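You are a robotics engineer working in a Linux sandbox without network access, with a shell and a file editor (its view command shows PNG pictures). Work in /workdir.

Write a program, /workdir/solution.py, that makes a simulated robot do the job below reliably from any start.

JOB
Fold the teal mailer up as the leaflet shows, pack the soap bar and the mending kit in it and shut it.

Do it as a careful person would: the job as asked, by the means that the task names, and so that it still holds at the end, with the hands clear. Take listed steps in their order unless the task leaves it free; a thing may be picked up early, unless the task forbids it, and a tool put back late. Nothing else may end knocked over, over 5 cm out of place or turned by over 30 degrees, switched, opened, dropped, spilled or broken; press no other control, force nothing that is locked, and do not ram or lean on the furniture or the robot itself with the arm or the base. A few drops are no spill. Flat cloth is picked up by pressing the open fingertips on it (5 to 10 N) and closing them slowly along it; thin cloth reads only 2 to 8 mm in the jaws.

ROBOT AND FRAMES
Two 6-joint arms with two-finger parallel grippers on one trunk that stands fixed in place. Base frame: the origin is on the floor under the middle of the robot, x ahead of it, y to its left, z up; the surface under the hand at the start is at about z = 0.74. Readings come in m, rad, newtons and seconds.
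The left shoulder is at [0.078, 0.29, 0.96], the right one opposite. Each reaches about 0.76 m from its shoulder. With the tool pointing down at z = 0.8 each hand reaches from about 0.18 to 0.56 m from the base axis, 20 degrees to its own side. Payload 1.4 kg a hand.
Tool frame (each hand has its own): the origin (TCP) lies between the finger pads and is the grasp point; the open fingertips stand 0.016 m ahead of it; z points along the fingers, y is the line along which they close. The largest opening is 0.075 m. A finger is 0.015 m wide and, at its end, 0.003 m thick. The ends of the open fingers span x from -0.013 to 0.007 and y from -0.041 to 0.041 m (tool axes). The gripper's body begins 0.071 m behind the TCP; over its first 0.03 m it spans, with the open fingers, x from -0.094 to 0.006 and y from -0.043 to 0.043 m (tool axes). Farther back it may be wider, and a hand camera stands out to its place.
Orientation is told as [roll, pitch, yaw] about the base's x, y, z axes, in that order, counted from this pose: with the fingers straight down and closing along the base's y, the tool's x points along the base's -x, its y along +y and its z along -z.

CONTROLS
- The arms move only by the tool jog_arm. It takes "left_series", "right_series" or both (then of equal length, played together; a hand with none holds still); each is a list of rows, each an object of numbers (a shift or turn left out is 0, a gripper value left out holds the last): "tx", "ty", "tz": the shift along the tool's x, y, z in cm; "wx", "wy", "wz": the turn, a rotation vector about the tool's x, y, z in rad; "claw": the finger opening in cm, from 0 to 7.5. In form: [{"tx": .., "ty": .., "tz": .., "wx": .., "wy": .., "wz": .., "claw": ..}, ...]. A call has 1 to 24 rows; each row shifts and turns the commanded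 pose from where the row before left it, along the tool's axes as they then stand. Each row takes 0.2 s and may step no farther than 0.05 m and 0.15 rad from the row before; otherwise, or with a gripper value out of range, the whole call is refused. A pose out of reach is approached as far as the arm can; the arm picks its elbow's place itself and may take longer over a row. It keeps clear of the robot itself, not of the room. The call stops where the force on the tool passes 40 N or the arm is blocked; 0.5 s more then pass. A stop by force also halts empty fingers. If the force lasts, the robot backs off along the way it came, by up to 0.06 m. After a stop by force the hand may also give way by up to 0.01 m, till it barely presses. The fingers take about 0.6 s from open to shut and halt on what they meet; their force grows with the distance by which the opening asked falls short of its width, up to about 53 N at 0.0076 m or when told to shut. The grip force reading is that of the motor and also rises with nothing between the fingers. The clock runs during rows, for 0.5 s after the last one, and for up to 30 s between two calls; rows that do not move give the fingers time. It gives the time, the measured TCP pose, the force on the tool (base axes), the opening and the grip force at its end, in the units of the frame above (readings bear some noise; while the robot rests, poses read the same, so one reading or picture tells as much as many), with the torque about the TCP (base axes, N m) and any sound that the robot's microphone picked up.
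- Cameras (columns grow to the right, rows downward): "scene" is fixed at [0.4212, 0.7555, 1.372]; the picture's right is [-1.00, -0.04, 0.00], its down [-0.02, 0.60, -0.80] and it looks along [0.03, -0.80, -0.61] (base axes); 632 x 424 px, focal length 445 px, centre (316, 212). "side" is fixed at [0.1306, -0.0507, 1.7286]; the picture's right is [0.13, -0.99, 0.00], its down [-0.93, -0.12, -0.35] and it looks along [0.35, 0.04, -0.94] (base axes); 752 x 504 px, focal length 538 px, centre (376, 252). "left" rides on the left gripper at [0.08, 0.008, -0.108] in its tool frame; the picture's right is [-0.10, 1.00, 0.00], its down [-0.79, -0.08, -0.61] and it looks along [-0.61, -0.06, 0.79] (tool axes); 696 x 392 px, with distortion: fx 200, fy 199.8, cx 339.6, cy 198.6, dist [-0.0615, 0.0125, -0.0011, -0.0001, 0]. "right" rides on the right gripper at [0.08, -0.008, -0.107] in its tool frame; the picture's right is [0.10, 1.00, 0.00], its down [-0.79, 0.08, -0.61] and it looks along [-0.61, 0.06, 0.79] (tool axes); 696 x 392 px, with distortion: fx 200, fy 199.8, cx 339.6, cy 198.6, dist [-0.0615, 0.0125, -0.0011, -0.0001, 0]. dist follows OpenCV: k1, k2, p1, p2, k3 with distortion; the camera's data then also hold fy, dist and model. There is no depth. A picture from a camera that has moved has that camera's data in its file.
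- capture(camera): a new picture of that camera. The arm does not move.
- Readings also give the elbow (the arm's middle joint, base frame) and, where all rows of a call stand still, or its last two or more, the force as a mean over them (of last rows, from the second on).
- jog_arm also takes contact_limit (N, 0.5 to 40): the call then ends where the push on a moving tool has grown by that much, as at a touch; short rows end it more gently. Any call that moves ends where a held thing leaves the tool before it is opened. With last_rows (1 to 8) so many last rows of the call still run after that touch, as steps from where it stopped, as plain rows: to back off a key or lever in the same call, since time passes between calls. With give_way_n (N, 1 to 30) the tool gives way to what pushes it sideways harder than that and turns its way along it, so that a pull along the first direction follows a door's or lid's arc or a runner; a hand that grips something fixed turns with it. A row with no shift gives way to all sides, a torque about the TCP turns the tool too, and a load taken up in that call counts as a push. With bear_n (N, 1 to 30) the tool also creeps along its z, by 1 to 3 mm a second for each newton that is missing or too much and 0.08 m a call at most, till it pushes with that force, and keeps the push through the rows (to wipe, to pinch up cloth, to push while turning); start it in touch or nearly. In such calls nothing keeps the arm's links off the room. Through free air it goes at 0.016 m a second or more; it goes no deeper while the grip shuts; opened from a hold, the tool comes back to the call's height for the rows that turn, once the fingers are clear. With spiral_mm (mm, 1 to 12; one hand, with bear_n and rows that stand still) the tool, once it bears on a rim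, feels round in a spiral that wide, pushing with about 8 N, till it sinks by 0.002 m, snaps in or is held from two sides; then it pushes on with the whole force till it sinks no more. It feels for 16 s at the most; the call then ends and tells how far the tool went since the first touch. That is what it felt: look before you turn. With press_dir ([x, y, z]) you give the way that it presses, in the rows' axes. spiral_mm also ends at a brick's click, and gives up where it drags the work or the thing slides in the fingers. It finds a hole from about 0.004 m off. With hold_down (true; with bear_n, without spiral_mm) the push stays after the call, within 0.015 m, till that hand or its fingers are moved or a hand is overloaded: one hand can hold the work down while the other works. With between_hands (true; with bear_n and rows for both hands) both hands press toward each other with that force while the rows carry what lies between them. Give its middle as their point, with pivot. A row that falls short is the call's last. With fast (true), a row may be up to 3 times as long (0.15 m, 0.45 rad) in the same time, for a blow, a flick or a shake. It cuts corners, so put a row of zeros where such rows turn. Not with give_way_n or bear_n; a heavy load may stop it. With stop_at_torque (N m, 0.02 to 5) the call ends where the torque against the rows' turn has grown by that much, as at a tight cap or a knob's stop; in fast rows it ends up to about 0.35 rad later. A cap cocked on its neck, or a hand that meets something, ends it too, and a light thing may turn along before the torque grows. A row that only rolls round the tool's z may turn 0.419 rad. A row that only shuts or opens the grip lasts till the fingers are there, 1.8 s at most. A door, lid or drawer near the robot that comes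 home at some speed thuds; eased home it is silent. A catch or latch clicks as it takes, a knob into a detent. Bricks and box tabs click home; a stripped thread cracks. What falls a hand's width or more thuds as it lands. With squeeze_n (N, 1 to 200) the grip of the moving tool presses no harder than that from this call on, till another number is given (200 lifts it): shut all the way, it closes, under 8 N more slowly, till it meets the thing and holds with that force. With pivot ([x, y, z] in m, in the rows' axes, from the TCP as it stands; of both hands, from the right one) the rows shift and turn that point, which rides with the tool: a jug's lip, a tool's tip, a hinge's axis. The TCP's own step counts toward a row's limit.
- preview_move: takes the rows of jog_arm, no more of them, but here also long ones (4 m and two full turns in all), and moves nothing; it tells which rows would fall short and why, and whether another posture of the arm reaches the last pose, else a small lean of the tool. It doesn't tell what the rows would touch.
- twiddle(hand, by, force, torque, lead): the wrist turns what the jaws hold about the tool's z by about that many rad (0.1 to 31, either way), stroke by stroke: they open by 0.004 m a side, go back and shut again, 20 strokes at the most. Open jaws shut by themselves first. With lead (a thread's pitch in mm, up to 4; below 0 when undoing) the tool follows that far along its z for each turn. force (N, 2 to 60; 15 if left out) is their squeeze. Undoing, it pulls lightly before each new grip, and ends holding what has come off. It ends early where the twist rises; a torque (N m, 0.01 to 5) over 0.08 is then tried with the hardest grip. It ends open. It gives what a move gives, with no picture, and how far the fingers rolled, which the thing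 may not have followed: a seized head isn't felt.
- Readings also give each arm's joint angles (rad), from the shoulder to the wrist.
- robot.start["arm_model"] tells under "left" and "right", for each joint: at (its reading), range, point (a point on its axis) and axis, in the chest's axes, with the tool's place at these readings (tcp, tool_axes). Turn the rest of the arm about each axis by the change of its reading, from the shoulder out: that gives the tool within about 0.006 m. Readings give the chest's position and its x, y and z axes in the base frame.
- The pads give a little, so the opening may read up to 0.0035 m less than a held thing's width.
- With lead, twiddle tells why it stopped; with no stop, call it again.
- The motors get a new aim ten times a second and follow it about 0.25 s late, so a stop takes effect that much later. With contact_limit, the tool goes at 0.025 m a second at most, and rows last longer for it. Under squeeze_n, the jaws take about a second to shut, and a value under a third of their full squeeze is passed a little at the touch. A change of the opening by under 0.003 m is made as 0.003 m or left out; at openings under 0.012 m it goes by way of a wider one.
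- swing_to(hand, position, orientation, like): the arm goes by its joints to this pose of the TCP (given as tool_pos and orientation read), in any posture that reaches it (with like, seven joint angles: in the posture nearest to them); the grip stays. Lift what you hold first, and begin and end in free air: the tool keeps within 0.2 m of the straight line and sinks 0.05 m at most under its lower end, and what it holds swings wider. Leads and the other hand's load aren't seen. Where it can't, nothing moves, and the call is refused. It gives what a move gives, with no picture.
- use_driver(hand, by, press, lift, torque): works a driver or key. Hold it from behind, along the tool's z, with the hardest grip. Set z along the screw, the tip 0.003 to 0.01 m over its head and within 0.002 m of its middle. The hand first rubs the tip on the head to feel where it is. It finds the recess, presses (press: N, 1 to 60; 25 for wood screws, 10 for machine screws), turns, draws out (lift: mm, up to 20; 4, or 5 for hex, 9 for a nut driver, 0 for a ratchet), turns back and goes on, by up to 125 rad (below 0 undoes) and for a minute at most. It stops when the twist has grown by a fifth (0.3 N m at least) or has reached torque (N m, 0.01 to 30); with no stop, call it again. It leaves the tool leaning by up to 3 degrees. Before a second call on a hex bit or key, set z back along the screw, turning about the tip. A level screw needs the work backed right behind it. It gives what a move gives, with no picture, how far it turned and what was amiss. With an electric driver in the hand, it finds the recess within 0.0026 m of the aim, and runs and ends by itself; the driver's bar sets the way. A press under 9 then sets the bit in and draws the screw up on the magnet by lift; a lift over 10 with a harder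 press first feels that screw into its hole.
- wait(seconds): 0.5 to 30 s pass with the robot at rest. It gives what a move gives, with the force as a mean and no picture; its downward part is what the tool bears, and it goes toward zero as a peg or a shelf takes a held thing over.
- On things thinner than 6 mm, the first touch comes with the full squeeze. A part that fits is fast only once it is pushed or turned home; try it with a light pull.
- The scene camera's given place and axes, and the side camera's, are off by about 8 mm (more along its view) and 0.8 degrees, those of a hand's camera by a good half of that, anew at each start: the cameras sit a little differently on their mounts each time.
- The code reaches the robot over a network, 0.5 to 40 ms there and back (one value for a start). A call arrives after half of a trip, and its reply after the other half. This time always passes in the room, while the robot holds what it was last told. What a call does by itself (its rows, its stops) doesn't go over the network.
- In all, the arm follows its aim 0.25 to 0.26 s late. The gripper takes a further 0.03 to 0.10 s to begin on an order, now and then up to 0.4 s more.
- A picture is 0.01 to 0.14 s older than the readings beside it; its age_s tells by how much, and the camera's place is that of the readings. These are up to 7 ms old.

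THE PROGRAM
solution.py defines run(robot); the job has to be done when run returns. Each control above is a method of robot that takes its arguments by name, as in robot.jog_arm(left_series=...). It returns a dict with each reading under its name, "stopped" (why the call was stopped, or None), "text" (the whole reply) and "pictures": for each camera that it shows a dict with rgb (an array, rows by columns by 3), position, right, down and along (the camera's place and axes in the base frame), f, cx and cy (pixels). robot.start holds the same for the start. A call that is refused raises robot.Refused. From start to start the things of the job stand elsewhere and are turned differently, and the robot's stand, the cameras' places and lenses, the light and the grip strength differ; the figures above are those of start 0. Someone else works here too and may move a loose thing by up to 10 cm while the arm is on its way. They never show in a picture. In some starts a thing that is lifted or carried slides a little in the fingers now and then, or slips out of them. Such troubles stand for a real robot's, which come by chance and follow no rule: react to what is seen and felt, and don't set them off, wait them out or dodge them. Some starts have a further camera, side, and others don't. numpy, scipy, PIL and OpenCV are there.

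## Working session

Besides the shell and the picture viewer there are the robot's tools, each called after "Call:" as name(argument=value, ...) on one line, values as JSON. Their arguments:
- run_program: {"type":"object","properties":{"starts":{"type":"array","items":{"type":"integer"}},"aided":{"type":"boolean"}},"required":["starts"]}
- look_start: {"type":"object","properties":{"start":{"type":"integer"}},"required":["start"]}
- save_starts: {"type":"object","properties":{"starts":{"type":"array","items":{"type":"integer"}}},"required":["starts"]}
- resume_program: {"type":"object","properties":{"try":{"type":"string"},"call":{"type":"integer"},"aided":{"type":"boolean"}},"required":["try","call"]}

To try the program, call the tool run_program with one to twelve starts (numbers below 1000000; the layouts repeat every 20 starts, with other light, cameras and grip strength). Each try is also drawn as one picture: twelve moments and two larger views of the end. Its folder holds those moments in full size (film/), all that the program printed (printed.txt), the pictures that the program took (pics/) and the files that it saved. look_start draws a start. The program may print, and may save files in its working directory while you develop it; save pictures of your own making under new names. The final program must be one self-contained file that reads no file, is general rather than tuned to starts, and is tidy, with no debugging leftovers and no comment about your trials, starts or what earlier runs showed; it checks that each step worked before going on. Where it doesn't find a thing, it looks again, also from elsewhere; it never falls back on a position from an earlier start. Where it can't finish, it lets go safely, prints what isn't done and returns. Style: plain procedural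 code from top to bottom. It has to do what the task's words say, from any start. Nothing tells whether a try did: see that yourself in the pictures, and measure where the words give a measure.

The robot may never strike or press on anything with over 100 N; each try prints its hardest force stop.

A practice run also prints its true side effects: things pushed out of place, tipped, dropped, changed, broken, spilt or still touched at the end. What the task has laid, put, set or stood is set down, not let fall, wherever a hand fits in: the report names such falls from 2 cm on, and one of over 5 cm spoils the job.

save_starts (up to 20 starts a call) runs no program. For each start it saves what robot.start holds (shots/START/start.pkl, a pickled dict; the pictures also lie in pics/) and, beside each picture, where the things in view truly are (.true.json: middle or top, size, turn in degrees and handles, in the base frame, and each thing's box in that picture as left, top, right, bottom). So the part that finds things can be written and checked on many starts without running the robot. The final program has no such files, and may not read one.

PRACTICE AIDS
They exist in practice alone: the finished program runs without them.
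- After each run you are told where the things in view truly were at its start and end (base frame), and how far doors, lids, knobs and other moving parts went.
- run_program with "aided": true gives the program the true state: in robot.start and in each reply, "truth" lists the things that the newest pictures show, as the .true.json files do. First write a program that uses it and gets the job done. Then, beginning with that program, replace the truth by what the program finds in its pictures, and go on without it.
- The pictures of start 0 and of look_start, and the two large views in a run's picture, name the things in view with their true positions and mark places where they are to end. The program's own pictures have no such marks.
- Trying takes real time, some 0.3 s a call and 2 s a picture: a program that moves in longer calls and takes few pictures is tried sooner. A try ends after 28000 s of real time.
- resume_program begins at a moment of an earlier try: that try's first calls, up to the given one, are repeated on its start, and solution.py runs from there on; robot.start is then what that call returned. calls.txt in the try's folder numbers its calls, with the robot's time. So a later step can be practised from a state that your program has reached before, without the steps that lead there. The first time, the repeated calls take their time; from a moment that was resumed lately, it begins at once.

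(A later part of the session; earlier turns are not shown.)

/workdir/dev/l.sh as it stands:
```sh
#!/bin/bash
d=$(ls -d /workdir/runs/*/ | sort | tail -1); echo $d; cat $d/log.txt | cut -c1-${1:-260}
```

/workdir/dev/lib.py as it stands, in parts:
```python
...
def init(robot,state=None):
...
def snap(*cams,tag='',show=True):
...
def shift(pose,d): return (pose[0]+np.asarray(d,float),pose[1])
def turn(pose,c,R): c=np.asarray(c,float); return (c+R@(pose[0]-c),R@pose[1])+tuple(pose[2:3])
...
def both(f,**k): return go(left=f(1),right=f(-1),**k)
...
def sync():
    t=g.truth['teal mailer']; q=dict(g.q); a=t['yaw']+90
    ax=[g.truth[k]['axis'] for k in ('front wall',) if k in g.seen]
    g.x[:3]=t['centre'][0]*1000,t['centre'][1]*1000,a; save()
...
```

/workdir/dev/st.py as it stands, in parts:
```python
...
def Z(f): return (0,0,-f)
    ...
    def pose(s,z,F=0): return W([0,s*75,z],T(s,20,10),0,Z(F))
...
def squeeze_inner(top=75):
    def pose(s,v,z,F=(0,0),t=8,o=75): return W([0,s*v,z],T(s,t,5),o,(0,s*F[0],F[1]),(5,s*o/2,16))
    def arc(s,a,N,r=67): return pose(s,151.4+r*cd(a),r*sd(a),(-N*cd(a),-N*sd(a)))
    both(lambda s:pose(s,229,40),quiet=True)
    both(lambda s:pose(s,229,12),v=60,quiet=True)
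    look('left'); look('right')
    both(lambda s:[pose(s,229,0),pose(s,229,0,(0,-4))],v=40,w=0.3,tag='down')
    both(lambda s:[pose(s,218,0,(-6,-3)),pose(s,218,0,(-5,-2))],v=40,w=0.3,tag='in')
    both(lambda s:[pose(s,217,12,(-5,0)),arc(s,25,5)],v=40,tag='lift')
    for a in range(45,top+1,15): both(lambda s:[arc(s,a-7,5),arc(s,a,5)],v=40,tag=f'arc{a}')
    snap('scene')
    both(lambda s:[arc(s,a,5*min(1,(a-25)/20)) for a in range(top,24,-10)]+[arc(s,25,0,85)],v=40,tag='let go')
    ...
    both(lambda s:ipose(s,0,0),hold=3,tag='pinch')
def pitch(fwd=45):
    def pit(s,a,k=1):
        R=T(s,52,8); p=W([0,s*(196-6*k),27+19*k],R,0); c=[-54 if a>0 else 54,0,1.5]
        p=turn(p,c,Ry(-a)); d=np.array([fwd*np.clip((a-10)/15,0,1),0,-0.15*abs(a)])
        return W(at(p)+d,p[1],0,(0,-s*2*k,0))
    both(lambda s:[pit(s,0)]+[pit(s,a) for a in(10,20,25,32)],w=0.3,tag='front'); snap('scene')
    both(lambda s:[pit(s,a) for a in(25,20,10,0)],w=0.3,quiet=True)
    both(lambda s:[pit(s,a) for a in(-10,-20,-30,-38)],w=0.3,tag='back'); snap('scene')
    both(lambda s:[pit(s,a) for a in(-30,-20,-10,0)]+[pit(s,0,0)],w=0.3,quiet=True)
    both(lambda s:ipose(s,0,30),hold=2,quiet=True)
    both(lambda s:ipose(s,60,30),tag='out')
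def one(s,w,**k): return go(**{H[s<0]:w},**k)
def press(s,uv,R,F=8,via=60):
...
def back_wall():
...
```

```bash
cd /workdir; dev/l.sh 190
```

```text
/workdir/runs/028_start0/
#14 press L-2,76,5 e-2,1,2 F0,0,-5 R-3,-78,2 e-3,-3,-1 F0,1,-5 | | b -0,-0,1 y1 t0
#15 drag L-47,89,4 e4,3,1 F-3,-1,-6 R-22,-63,4 e1,-1,1 F-2,2,-6 | | b -26,11,1 y8 t0
[346.  -4.  -3.]
#20 look left n=203 m=0.06 err [-1.1 -1.2  0.8 -0.2 -0.2  0.2]
#21 look right n=192 m=0.12 err [ 1.  -1.1  0.2  0.1 -0.1  0. ]
#22 down L1,192,6 e-4,0,0 F0,0,-3 R1,-194,5 e-4,-2,-1 F0,0,-2 | | b 0,-0,1 y-0 t0
#23 in L2,180,6 e-3,-1,0 F1,-5,-3 R3,-177,6 e-2,4,0 F1,5,-1 | | b -0,2,2 y-0 t0
#24 lift L4,175,32 e-1,0,-2 F0,-5,-1 R4,-175,32 e-1,0,-2 F0,5,0 | Lo=5 Lt=7 Li=7 Ro=5 Rt=7 Ri=6 | b 2,0,1 y-0 t0
#25 arc45 L4,168,49 e-2,6,-4 F0,-5,-3 R4,-167,50 e-1,-5,-3 F0,5,-1 | Lo=6 Lt=14 Li=14 Ro=7 Rt=14 Ri=13 | b 2,0,1 y-0 t0
#26 arc60 L4,156,59 e-1,8,-5 F0,-4,-1 R4,-156,59 e-1,-9,-5 F0,4,-2 | Lo=2 Lt=34 Li=15 Ro=4 Rt=31 Ri=15 | b 2,0,1 y-0 t0
#27 arc75 L4,131,65 e-1,-1,-5 F0,-1,-1 R3,-133,62 e-2,-1,-8 F0,1,2 | Lt=14 Li=-2 Rt=13 Ri=-2 | b 2,-4,2 y-0 t0
#28 snap scene  Lt=14 Li=-2 Rt=13 Ri=-2 | b 2,-4,2 y-0 t0
#29 let go L2,189,42 e-3,-2,0 F0,1,0 R0,-191,41 e-4,0,0 F0,0,0 | Lt=14 Li=-2 Rt=13 Ri=-2 | b 2,-4,2 y-0 t0
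#32 pinch L-3,196,25 e-3,0,-2 F0,0,0 R-4,-195,25 e-4,1,-2 F0,0,0 | Lt=12 Li=-1 Rt=13 Ri=-2 | b 4,-13,2 y-0 t0
#33 front L8,185,64 e-6,-5,1 F0,0,0 R8,-186,66 e-5,4,3 F1,2,-1 | Lt=12 Li=-1 Rt=13 Ri=-2 | b 4,-13,2 y-0 t0
#34 snap scene  Lt=12 Li=-1 Rt=13 Ri=-2 | b 4,-13,2 y-0 t0
#36 back L40,185,67 e1,-5,3 F0,0,0 R40,-185,67 e1,5,3 F0,0,0 | Lt=12 Li=-1 Rt=13 Ri=-2 | b 4,-13,2 y-0 t0
#37 snap scene  Lt=12 Li=-1 Rt=13 Ri=-2 | b 4,-13,2 y-0 t0
#40 out L-6,244,65 e2,1,2 F0,0,0 o29.9 R-7,-244,66 e1,-1,2 F1,1,-1 o29.9 | Lt=12 Li=-1 Rt=13 Ri=-2 | b 4,-13,2 y-0 t0
```

View /workdir/v/m0.png

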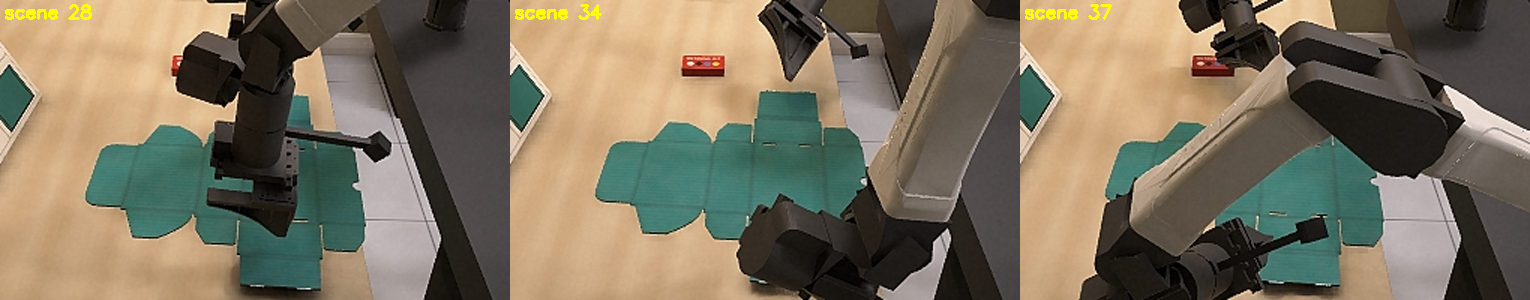

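```bash
cd /workdir; python3 - <<'E'
s=open('dev/st.py').read()
s=s.replace("def one(s,w,**k): return go(**{H[s<0]:w},**k)","def one(s,path,**k): return go(**{H[s<0]:path},**k)")
a=s.index("    both(lambda s:[pose(s,217,12,(-5,0))"); b=s.index('def pitch')
s=s[:a]+'''    both(lambda s:[pose(s,217,12,(-5,0))]+[arc(s,a,6) for a in(25,40,55,66,55,40)]+[arc(s,28,3),arc(s,22,0,80)],v=60,tag='bend')
def ipose(s,back=0,o=30,t=52):
    R=T(s,t,8); return W(np.array([0,s*196,27])-R[:,2]*back,R,o)
def pinch_inner():
    def low(s,v,z,o=26): return W([0,s*v,z],T(s,52,8),o,tip=(0,s*o/2,16))
    both(lambda s:[W([0,s*245,70],T(s,8,5)),low(s,245,35),low(s,236,14)],quiet=True)
    both(lambda s:[low(s,230,4),low(s,208,4),low(s,198,20)],v=40,w=0.3,tag='under')
    both(lambda s:ipose(s,0,0),hold=3,v=40,tag='pinch')
'''+s[b:]
open('dev/st.py','w').write(s)
E
cat > solution.py <<'E'
import sys; sys.path.insert(0,'/workdir/dev')
from st import *
def run(robot):
    init(robot,('028_start0',17)); sync()
    squeeze_inner()
    pinch_inner(); pitch(); snap('scene',show=False); sync(); back_wall()
E
```

```text
(no output)
```

Call:
resume_program(try="028_start0", call=17, aided=true)

```text
start 0: the program ran to its end; ended at 97 s after 45 calls; force stops 0; side effects: mailer right side is still touched; picture: runs/029_start0/film.png
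truly, at the start (base frame, m): teal mailer middle [0.369, -0.019, 0.741], turned -100.0 degrees; soap bar middle [0.449, 0.33, 0.749], turned 41.0 degrees; teal mailer inside top [0.373, -0.02, 0.743], turned -100.0 degrees; mending kit middle [0.491, -0.334, 0.749], turned -180.0 degrees; teal mailer right outer wall middle [0.347, -0.137, 0.741], turned to -0.0 degrees (shut 90.0, open 0.0); teal mailer right front ear middle [0.266, -0.111, 0.741], turned to -0.0 degrees (shut 90.0, open 0.0); teal mailer right wall top middle [0.341, -0.171, 0.741], turned to 0.0 degrees (shut 90.0, open 0.0); teal mailer right inner wall middle [0.335, -0.205, 0.741], turned to 0.0 degrees (shut 90.0, open 0.0); teal mailer left front ear middle [0.306, 0.103, 0.741], turned to -0.0 degrees (shut 90.0, open 0.0); teal mailer right back ear middle [0.432, -0.141, 0.741], turned to 0.0 degrees (shut 90.0, open 0.0); teal mailer front wall middle [0.285, -0.004, 0.741], turned to 0.0 degrees (shut 90.0, open 0.0); teal mailer left wall top middle [0.397, 0.133, 0.741], turned to 0.0 degrees (shut 90.0, open 0.0); teal mailer left outer wall middle [0.391, 0.099, 0.741], turned to -0.0 degrees (shut 90.0, open 0.0); teal mailer left inner wall middle [0.403, 0.167, 0.741], turned to 0.0 degrees (shut 90.0, open 0.0); teal mailer back wall middle [0.453, -0.035, 0.741], turned to -0.0 degrees (shut 90.0, open 0.0); teal mailer right lid wing middle [0.518, -0.148, 0.741], turned to 0.0 degrees (shut 90.0, open 0.0)
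truly, at the end (base frame, m): teal mailer middle [0.362, -0.007, 0.741], turned -104.0 degrees; soap bar middle [0.449, 0.33, 0.749], turned 41.0 degrees; teal mailer inside top [0.366, -0.008, 0.743], turned -104.0 degrees; mending kit middle [0.491, -0.334, 0.749], turned -180.0 degrees; teal mailer right wall top middle [0.326, -0.157, 0.742], turned to 15.3 degrees (shut 90.0, open 0.0); teal mailer right outer wall middle [0.334, -0.124, 0.741], turned to -0.1 degrees (shut 90.0, open 0.0); teal mailer right inner wall middle [0.318, -0.189, 0.752], turned to 1.6 degrees (shut 90.0, open 0.0); teal mailer right back ear middle [0.418, -0.132, 0.746], turned to 0.4 degrees (shut 90.0, open 0.0); teal mailer right front ear middle [0.255, -0.093, 0.742], turned to 0.5 degrees (shut 90.0, open 0.0); teal mailer left inner wall middle [0.406, 0.175, 0.753], turned to 7.0 degrees (shut 90.0, open 0.0); teal mailer left wall top middle [0.398, 0.143, 0.742], turned to 12.1 degrees (shut 90.0, open 0.0); teal mailer left outer wall middle [0.39, 0.11, 0.741], turned to -0.0 degrees (shut 90.0, open 0.0); teal mailer left back ear middle [0.469, 0.079, 0.746], turned to 0.0 degrees (shut 90.0, open 0.0); teal mailer back wall middle [0.445, -0.027, 0.746], turned to 7.8 degrees (shut 90.0, open 0.0); teal mailer front wall middle [0.279, 0.013, 0.742], turned to 0.1 degrees (shut 90.0, open 0.0); teal mailer right lid wing middle [0.502, -0.144, 0.757], turned to 0.5 degrees (shut 90.0, open 0.0)
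truly, parts that move: teal mailer right outer wall turns from 90 (shut) to 0 (open) degrees: -0 at the start, -7.8 to 8.2 on the way, -0.1 at the end; teal mailer right front ear turns from 90 (shut) to 0 (open) degrees: -0 at the start, -0 to 0.5 on the way, 0.5 at the end; teal mailer right wall top turns from 90 (shut) to 0 (open) degrees: 0 at the start, 0 to 33.8 on the way, 15.3 at the end; teal mailer right inner wall turns from 90 (shut) to 0 (open) degrees: 0 at the start, 0 to 11 on the way, 1.6 at the end; teal mailer left front ear turns from 90 (shut) to 0 (open) degrees: -0 at the start, -0 to 0.5 on the way, 0.4 at the end; teal mailer right back ear turns from 90 (shut) to 0 (open) degrees: 0 at the start, 0 to 0.4 on the way, 0.4 at the end; teal mailer front wall turns from 90 (shut) to 0 (open) degrees: 0 at the start, -0.4 to 0.1 on the way, 0.1 at the end; teal mailer left wall top turns from 90 (shut) to 0 (open) degrees: 0 at the start, 0 to 26.4 on the way, 12.1 at the end
```

```bash
cd /workdir; dev/l.sh 190
```

```text
/workdir/runs/029_start0/
#20 look left n=205 m=0.05 err [-1.  -1.   0.7 -0.2 -0.2  0.2]
#21 look right n=190 m=0.09 err [ 0.6 -0.8  0.8  0.1  0.1  0.3]
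#22 down L1,192,6 e-4,0,0 F0,0,-3 R0,-194,5 e-4,-2,-1 F0,0,-1 | | b 0,-0,1 y-0 t0
#23 in L2,184,6 e-3,3,0 F0,-6,-5 R4,-174,7 e-1,7,1 F1,4,-2 | | b 2,5,2 y-0 t0
#24 bend L2,188,34 e-3,0,-2 F0,0,2 R4,-189,34 e-1,0,-1 F0,0,1 | Lt=13 Li=7 Rt=15 Ri=1 | b 2,0,2 y-0 t0
#26 under L0,191,29 e-1,1,-1 F0,-1,0 o26.5 R-2,-192,29 e-2,-2,-1 F0,1,0 o26.2 | Lo=2 Lt=15 Li=8 Ro=3 Rt=18 Ri=3 | b 3,1,2 y-1 t0
#27 pinch L1,194,29 e1,-2,2 F0,1,0 o2.1 R0,-193,29 e0,3,2 F0,0,-1 o2.1 | Lo=2 Lt=20 Li=14 Rt=27 Ri=9 | b 4,2,2 y-1 t1
#28 front L13,191,64 e0,1,1 F1,-3,0 o2.1 R10,-190,65 e-3,0,2 F1,3,0 o2.1 | Lo=-6 Lt=26 Li=17 Ro=-8 Rt=34 Ri=11 F~-18 B~31 B+lid~30 | b 27,2,50 y-1 t33
#29 snap scene  Lo=-6 Lt=26 Li=17 Ro=-8 Rt=34 Ri=11 F~-18 B~31 B+lid~30 | b 27,2,50 y-1 t33
#31 back L40,190,68 e1,0,4 F0,-2,-1 o2.1 R41,-190,68 e2,0,4 F-1,3,-1 o2.1 | Lo=3 Lt=21 Li=13 Rt=28 Ri=8 F~37 B~-7 | b 26,1,42 y-0 t38
#32 snap scene  Lo=3 Lt=21 Li=13 Rt=28 Ri=8 F~37 B~-7 | b 26,1,42 y-0 t38
#35 out L-6,242,66 e2,-1,3 F0,1,0 o30.1 R-7,-244,66 e1,-1,2 F0,1,-1 o30.1 | Lo=1 Lt=13 Li=8 Rt=16 Ri=2 F~9 | b 4,4,11 y-0 t10
#39 hold R-30,-65,1 e-5,-3,-2 F1,1,-8 | B=9 Lt=13 Li=8 Rt=16 Ri=2 B+lid~9 | b -0,1,1 y0 t0
#40 under L175,117,5 e3,2,1 F0,0,0 | B=9 Rt=16 Ri=2 B+lid~9 | b 0,0,1 y0 t0
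#41 b17 L178,80,24 e12,10,-3 F-1,-2,1 | B=16 lid=1 Lt=12 Lw=9 Rt=15 Ri=2 B+lid~18 | b 10,-6,1 y-9 t0
#42 b30 L149,73,43 e0,5,-4 F0,-1,0 | B=8 Lt=12 Rt=15 Ri=2 B+lid~8 | b 12,-7,1 y-10 t0
#43 snap scene  B=8 Lt=12 Rt=15 Ri=2 B+lid~8 | b 12,-7,1 y-10 t0
#44 b50 L118,72,63 e0,4,-2 F1,-2,0 | B=8 Lt=12 Li=7 Rt=15 Ri=2 B+lid~8 | b 12,-7,1 y-10 t0
#45 b72 L82,70,63 e-1,2,-3 F1,-1,1 | B=8 Lt=12 Li=7 Rt=15 Ri=2 B+lid~8 | b 12,-7,1 y-10 t0
#46 snap scene  B=8 Lt=12 Li=7 Rt=15 Ri=2 B+lid~8 | b 12,-7,1 y-10 t0
#47 ease L149,68,48 e0,0,1 F1,0,0 | B=8 Lt=12 Rt=15 Ri=2 B+lid~8 | b 12,-7,1 y-10 t0
#50 hold R-10,-139,1 e-5,-1,-2 F0,-1,-6 | B=8 Lt=12 Li=7 Rt=15 Ri=2 B+lid~8 | b 12,-6,1 y-11 t0
#51 b50 L115,68,63 e-3,0,-2 F1,0,1 | B=8 Lt=12 Li=7 Rt=15 Ri=2 B+lid~8 | b 12,-6,1 y-11 t0
#52 b72 L82,69,63 e-2,1,-2 F1,-1,0 | B=8 Lt=12 Li=7 Rt=15 Ri=2 B+lid~8 | b 12,-6,1 y-11 t0
#53 b90 L60,69,56 e-2,1,-1 F0,0,0 | B=8 Lt=12 Li=7 Rt=15 Ri=2 B+lid~8 | b 12,-6,1 y-11 t0
#54 b115 L38,69,50 e-2,1,0 F0,-1,0 | B=8 Lt=12 Li=7 Rt=15 Ri=2 | b 12,-6,1 y-11 t0
#55 b140 L14,68,34 e-2,0,1 F0,0,0 | B=8 Lt=12 Li=7 Rt=15 Ri=2 | b 12,-6,1 y-11 t0
#56 snap scene  B=8 Lt=12 Li=7 Rt=15 Ri=2 | b 12,-6,1 y-11 t0
#58 ease L77,69,45 e-1,1,0 F1,0,0 | B=8 Lt=12 Li=7 Rt=15 Ri=2 B+lid~8 | b 12,-6,1 y-11 t0
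#62 snap scene left right  B=8 Lt=12 Li=7 Rt=15 Ri=2 B+lid~8 | b 12,-6,1 y-11 t0
```

View /workdir/v/m0.png

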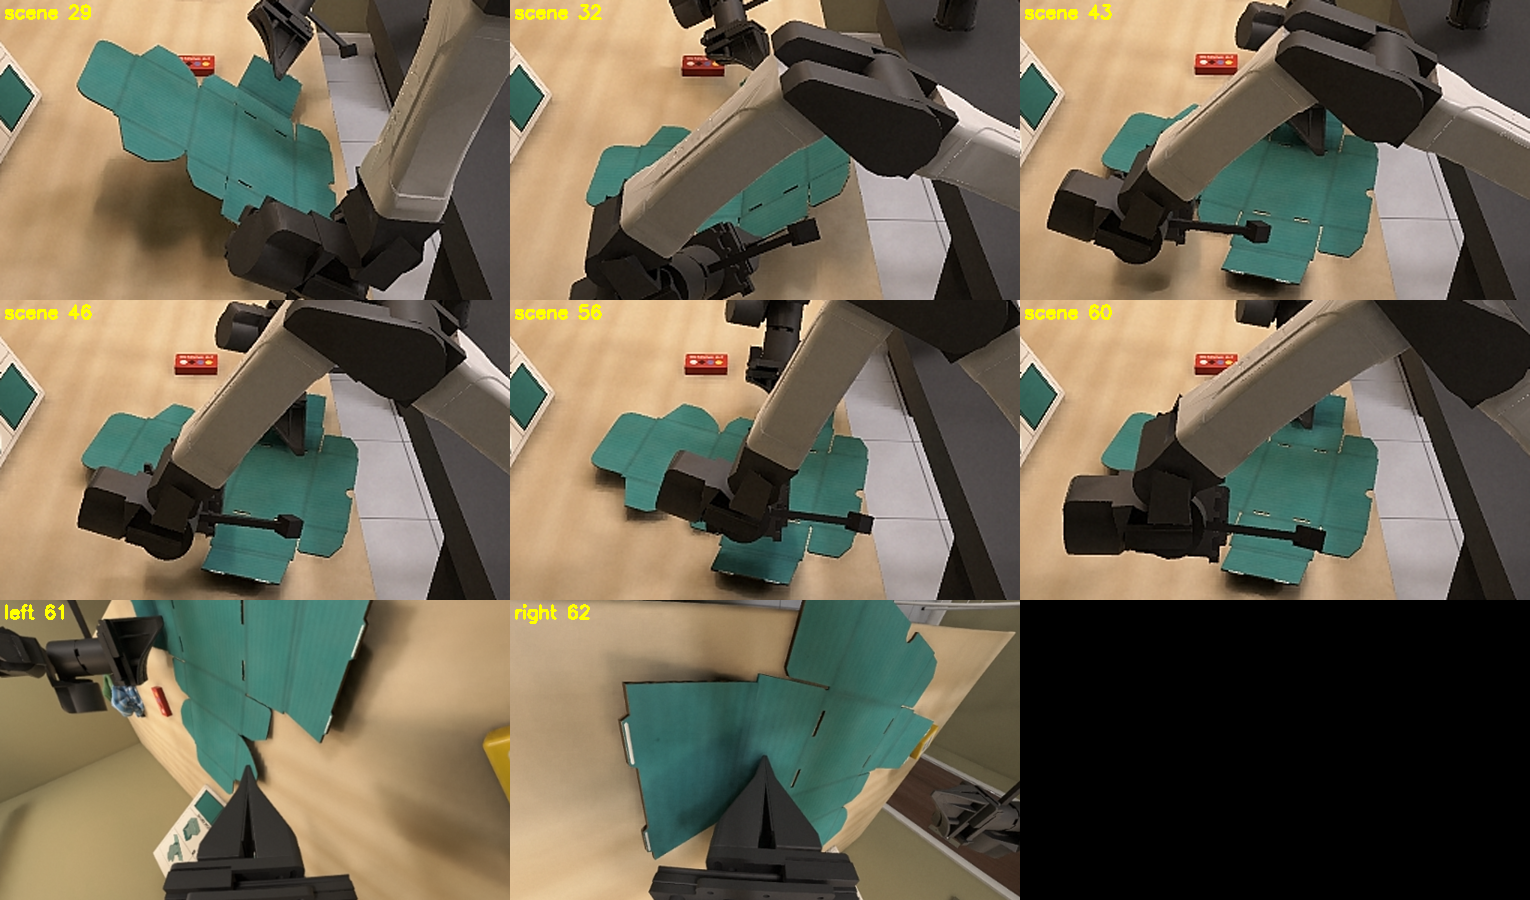

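```bash
cd /workdir; python3 - <<'E'
s=open('dev/st.py').read()
a=s.index('def pinch_inner')
s=s[:a]+'''def one(s,path,**k): return go(**{H[s<0]:path},**k)
def pinch_inner(s):
    def low(v,z,o=26): return W([0,s*v,z],T(s,52,8),o,tip=(0,s*o/2,16))
    one(s,[low(250,50),low(236,14)],quiet=True)
    one(s,[low(230,4),low(210,4),low(200,18)],v=40,w=0.3,quiet=True)
    one(s,ipose(s,0,0),hold=3,v=40,tag='pinch')
def pit(s,a,d=(0,0,0),o=0):
    p=turn(ipose(s,0,o),[-116 if a>0 else 54,0,0],Ry(-a)); return (p[0]+d,)+p[1:]
def press(s,uv,R,F=14,via=60):
    one(s,[W([*uv,via],R,0),W([*uv,14],R,0)],quiet=True,w=0.8)
    one(s,[W([*uv,3],R,0),W([*uv,3],R,0,Z(F))],v=40,w=0.3,tag='hold')
def unpress(s,dz=50):
    p=des(H[s<0]); one(s,[p[:2],shift(p,[0,0,dz])],v=80,quiet=True)
def lidpush(al,r=68,v=62,t=68,p=0,off=8): return W(np.array([54+r*cd(al),v,1.5+r*sd(al)])+off*np.array([sd(al),0,-cd(al)]),T(1,t,p),0)
def back_wall():
    go(left=[W([60,250,80],T(1,30,10),0),W([125,190,45],T(1,60,5),0)],quiet=True)
    pinch_inner(-1); go(right=[pit(-1,a) for a in(10,20)],w=0.4,tag='lift')
    go(left=[lidpush(25,v=150),lidpush(25)],v=80,tag='under'); snap('scene','left')
    go(right=[pit(-1,a) for a in(10,3)],w=0.3,tag='lower')
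    go(right=pit(-1,3,o=30),hold=2,quiet=True)
    go(right=[ipose(-1,50),W([-10,-240,90],T(-1,45,0),30),W([-25,-150,80],T(-1,45,0),0)],tag='out')
    press(-1,(-25,-62),T(-1,45,0)); snap('scene')
    for a in (40,55,72): go(left=lidpush(a),v=50,w=0.3,tag=f'b{a}')
    snap('scene')
    go(left=[lidpush(a) for a in(60,48,36)],v=30,w=0.3,tag='ease')
    unpress(-1); press(-1,(-5,-136),T(-1,35,5))
    for a in [(55,),(72,),(90,62,62,62),(115,55,62,55),(140,52,62,55,0,0)]:
        go(left=lidpush(*a),v=50,w=0.3,tag=f'b{a[0]}')
    snap('scene')
    go(left=[lidpush(a,55,62,55,0,3) for a in range(125,64,-10)],v=10,tag='ease')
    go(left=W([100,180,90],T(1,50,5),0),quiet=True)
    snap('scene','left','right')
'''
open('dev/st.py','w').write(s)
E
cat > solution.py <<'E'
import sys; sys.path.insert(0,'/workdir/dev')
from st import *
def run(robot):
    init(robot,('029_start0',24))
    both(lambda s:W([0,s*245,70],T(s,8,5)),quiet=True); snap('scene',show=False); sync(); back_wall()
E
```

```text
(no output)
```

Call:
resume_program(try="029_start0", call=24, aided=true)

```text
start 0: the program ran to its end; ended at 82 s after 36 calls; force stops 0; side effects: mailer right side is still touched; picture: runs/030_start0/film.png
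truly, at the start (base frame, m): teal mailer middle [0.369, -0.019, 0.741], turned -100.0 degrees; soap bar middle [0.449, 0.33, 0.749], turned 41.0 degrees; teal mailer inside top [0.373, -0.02, 0.743], turned -100.0 degrees; mending kit middle [0.491, -0.334, 0.749], turned -180.0 degrees; teal mailer right outer wall middle [0.347, -0.137, 0.741], turned to -0.0 degrees (shut 90.0, open 0.0); teal mailer right front ear middle [0.266, -0.111, 0.741], turned to -0.0 degrees (shut 90.0, open 0.0); teal mailer right wall top middle [0.341, -0.171, 0.741], turned to 0.0 degrees (shut 90.0, open 0.0); teal mailer right inner wall middle [0.335, -0.205, 0.741], turned to 0.0 degrees (shut 90.0, open 0.0); teal mailer left front ear middle [0.306, 0.103, 0.741], turned to -0.0 degrees (shut 90.0, open 0.0); teal mailer right back ear middle [0.432, -0.141, 0.741], turned to 0.0 degrees (shut 90.0, open 0.0); teal mailer front wall middle [0.285, -0.004, 0.741], turned to 0.0 degrees (shut 90.0, open 0.0); teal mailer left wall top middle [0.397, 0.133, 0.741], turned to 0.0 degrees (shut 90.0, open 0.0); teal mailer left outer wall middle [0.391, 0.099, 0.741], turned to -0.0 degrees (shut 90.0, open 0.0); teal mailer left inner wall middle [0.403, 0.167, 0.741], turned to 0.0 degrees (shut 90.0, open 0.0); teal mailer back wall middle [0.453, -0.035, 0.741], turned to -0.0 degrees (shut 90.0, open 0.0); teal mailer right lid wing middle [0.518, -0.148, 0.741], turned to 0.0 degrees (shut 90.0, open 0.0)
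truly, at the end (base frame, m): teal mailer middle [0.335, -0.007, 0.743], turned -90.0 degrees; soap bar middle [0.449, 0.33, 0.749], turned 41.0 degrees; teal mailer inside top [0.339, -0.007, 0.744], turned -90.0 degrees; mending kit middle [0.491, -0.334, 0.749], turned -180.0 degrees; teal mailer right wall top middle [0.334, -0.162, 0.742], turned to 15.3 degrees (shut 90.0, open 0.0); teal mailer right outer wall middle [0.334, -0.127, 0.741], turned to 0.7 degrees (shut 90.0, open 0.0); teal mailer right inner wall middle [0.333, -0.195, 0.752], turned to 1.6 degrees (shut 90.0, open 0.0); teal mailer right front ear middle [0.25, -0.115, 0.745], turned to 6.8 degrees (shut 90.0, open 0.0); teal mailer right back ear middle [0.418, -0.116, 0.744], turned to 6.6 degrees (shut 90.0, open 0.0); teal mailer left back ear middle [0.42, 0.1, 0.751], turned to 17.2 degrees (shut 90.0, open 0.0); teal mailer left lid wing middle [0.505, 0.092, 0.744], turned to 0.5 degrees (shut 90.0, open 0.0); teal mailer left inner wall middle [0.336, 0.18, 0.753], turned to 6.7 degrees (shut 90.0, open 0.0); teal mailer left wall top middle [0.336, 0.148, 0.743], turned to 11.8 degrees (shut 90.0, open 0.0); teal mailer front wall middle [0.25, -0.006, 0.743], turned to 1.1 degrees (shut 90.0, open 0.0); teal mailer back wall middle [0.421, -0.008, 0.743], turned to 0.1 degrees (shut 90.0, open 0.0); teal mailer left outer wall middle [0.336, 0.113, 0.743], turned to -1.9 degrees (shut 90.0, open 0.0)
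truly, parts that move: teal mailer right outer wall turns from 90 (shut) to 0 (open) degrees: -0 at the start, -0 to 19.9 on the way, 0.7 at the end; teal mailer right front ear turns from 90 (shut) to 0 (open) degrees: -0 at the start, -0 to 18.5 on the way, 6.8 at the end; teal mailer right wall top turns from 90 (shut) to 0 (open) degrees: 0 at the start, 0 to 31.6 on the way, 15.3 at the end; teal mailer right inner wall turns from 90 (shut) to 0 (open) degrees: 0 at the start, 0 to 10.3 on the way, 1.6 at the end; teal mailer left front ear turns from 90 (shut) to 0 (open) degrees: -0 at the start, -0 to -0 on the way, 0 at the end; teal mailer right back ear turns from 90 (shut) to 0 (open) degrees: 0 at the start, 0 to 18.2 on the way, 6.6 at the end; teal mailer front wall turns from 90 (shut) to 0 (open) degrees: 0 at the start, 0 to 1.4 on the way, 1.1 at the end; teal mailer left wall top turns from 90 (shut) to 0 (open) degrees: 0 at the start, 0 to 16.8 on the way, 11.8 at the end
```

```bash
cd /workdir; dev/l.sh 190
```

```text
/workdir/runs/030_start0/
#30 pinch R0,-194,30 e0,2,3 F1,0,-1 o2.1 | Lt=12 Li=7 Rt=26 Ri=10 | b -1,4,1 y0 t0
#31 lift R-22,-195,64 e-5,1,-1 F1,0,0 o2.1 | Lt=12 Li=7 Ro=4 Rt=26 Ri=8 F~-17 B~19 B+lid~19 | b -8,1,34 y0 t19
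#32 under L117,61,21 e-2,-1,-2 F0,0,0 | Lo=4 Lt=15 Ro=5 Rt=26 Ri=7 F~-17 B+lid~19 | b -8,-0,33 y0 t19
#34 snap scene left  Lo=4 Lt=15 Ro=5 Rt=26 Ri=7 F~-17 B+lid~19 | b -8,-0,33 y0 t19
#35 lower R-2,-195,34 e0,1,1 F1,0,-1 o2.1 | B=2 Lt=12 Lw=5 Ro=6 Rt=32 Ri=10 Rfe=4 F~-2 B+lid~5 | b -1,-1,30 y0 t12
#37 out R-26,-150,80 e-1,0,0 F0,0,0 | Lt=12 Li=7 Lw=2 Rt=16 Ri=2 Rfe=2 F~-5 B+lid~7 | b -2,-8,27 y-1 t10
#39 hold R-27,-63,3 e-2,-1,0 F0,1,-15 | F=1 B=11 lid=2 Lo=6 Lt=15 Lbe=13 Lw=6 Ro=8 Rt=15 Ri=2 Rfe=8 Rbe=7 B+lid~12 | b -2,-5,14 y-1 t8
#40 snap scene  F=1 B=11 lid=2 Lo=6 Lt=15 Lbe=13 Lw=6 Ro=8 Rt=15 Ri=2 Rfe=7 Rbe=7 B+lid~12 | b -2,-5,14 y-1 t8
#41 b40 L114,65,25 e3,3,-14 F-1,0,2 | F=1 B=14 lid=2 Lo=7 Lt=15 Lbe=16 Lw=6 Ro=9 Rt=15 Ri=2 Rfe=8 Rbe=7 B+lid~15 | b -3,-4,15 y0 t9
#42 b55 L106,68,37 e6,6,-16 F-2,0,3 | F=1 B=15 lid=2 Lo=7 Lt=16 Lbe=23 Lw=10 Ro=11 Rt=15 Ri=2 Rfe=10 Rbe=9 B+lid~17 | b -6,-3,18 y2 t11
#43 b72 L95,72,46 e12,10,-18 F-3,-1,3 | F=1 B=15 lid=2 Lo=7 Lt=16 Lbe=30 Lw=15 Ro=12 Rt=15 Ri=2 Rfe=12 Rbe=9 B+lid~19 | b -11,-2,21 y4 t12
#44 snap scene  F=1 B=15 lid=2 Lo=7 Lt=16 Lbe=30 Lw=15 Ro=12 Rt=15 Ri=2 Rfe=12 Rbe=9 B+lid~19 | b -11,-2,21 y4 t12
#45 ease L113,69,19 e-1,7,-16 F-1,-1,2 | F=1 B=11 lid=2 Lo=8 Lt=17 Lbe=19 Lw=10 Ro=8 Rt=15 Ri=2 Rfe=7 Rbe=6 B+lid~13 | b -4,-4,13 y0 t8
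#48 hold R-11,-137,0 e-6,-1,-3 F0,-1,-13 | B=5 lid=2 Lt=13 Li=7 Lbe=12 Lw=8 Ro=13 Rt=15 Ri=2 Rfe=12 Rbe=11 F~1 B+lid~7 | b -5,-6,21 y0 t13
#49 b55 L103,66,49 e3,4,-4 F-1,-1,0 | B=6 lid=2 Lt=13 Li=7 Lbe=18 Lw=8 Ro=17 Rt=15 Ri=2 Rfe=16 Rbe=15 F~1 B+lid~9 | b -6,-7,28 y0 t17
#50 b72 L88,67,57 e5,5,-6 F-1,-2,1 | B=6 Lt=12 Li=7 Lbe=21 Ro=18 Rt=15 Ri=2 Rfe=17 Rbe=17 F~1 B+lid~6 | b -6,-8,31 y0 t19
#51 b90 L67,68,58 e5,6,-5 F-1,-2,0 | B=6 Lt=12 Li=7 Lbe=25 Ro=20 Rt=15 Ri=2 Rfe=18 Rbe=18 F~1 B+lid~6 | b -7,-8,32 y0 t20
#52 b115 L50,69,54 e12,7,-1 F-2,-3,-1 | B=5 Lo=5 Lt=13 Li=7 Lbe=31 Ro=20 Rt=15 Ri=2 Rfe=18 Rbe=18 F~1 B+lid~5 | b -10,-8,32 y2 t20
#53 b140 L38,72,35 e24,10,0 F-3,-4,-1 | B=4 Lo=8 Lt=16 Li=9 Lbe=40 Ro=14 Rt=15 Ri=2 Rfe=14 Rbe=13 F~1 B+lid~5 | b -17,-6,24 y4 t15
#54 snap scene  B=4 Lo=8 Lt=16 Li=9 Lbe=40 Ro=14 Rt=15 Ri=2 Rfe=14 Rbe=13 F~1 B+lid~5 | b -17,-6,24 y4 t15
#56 ease L73,66,45 e-7,4,-5 F1,-1,1 | B=4 Lo=6 Lt=16 Li=9 Lbe=36 Ro=19 Rt=15 Ri=2 Rfe=18 Rbe=17 F~1 B+lid~5 | b -13,-9,30 y3 t19
#60 snap scene left right  F=1 Lo=-2 Lt=12 Li=7 Lbe=17 Rt=15 Ri=2 Rfe=7 Rbe=7 | b -13,-4,3 y3 t1
```

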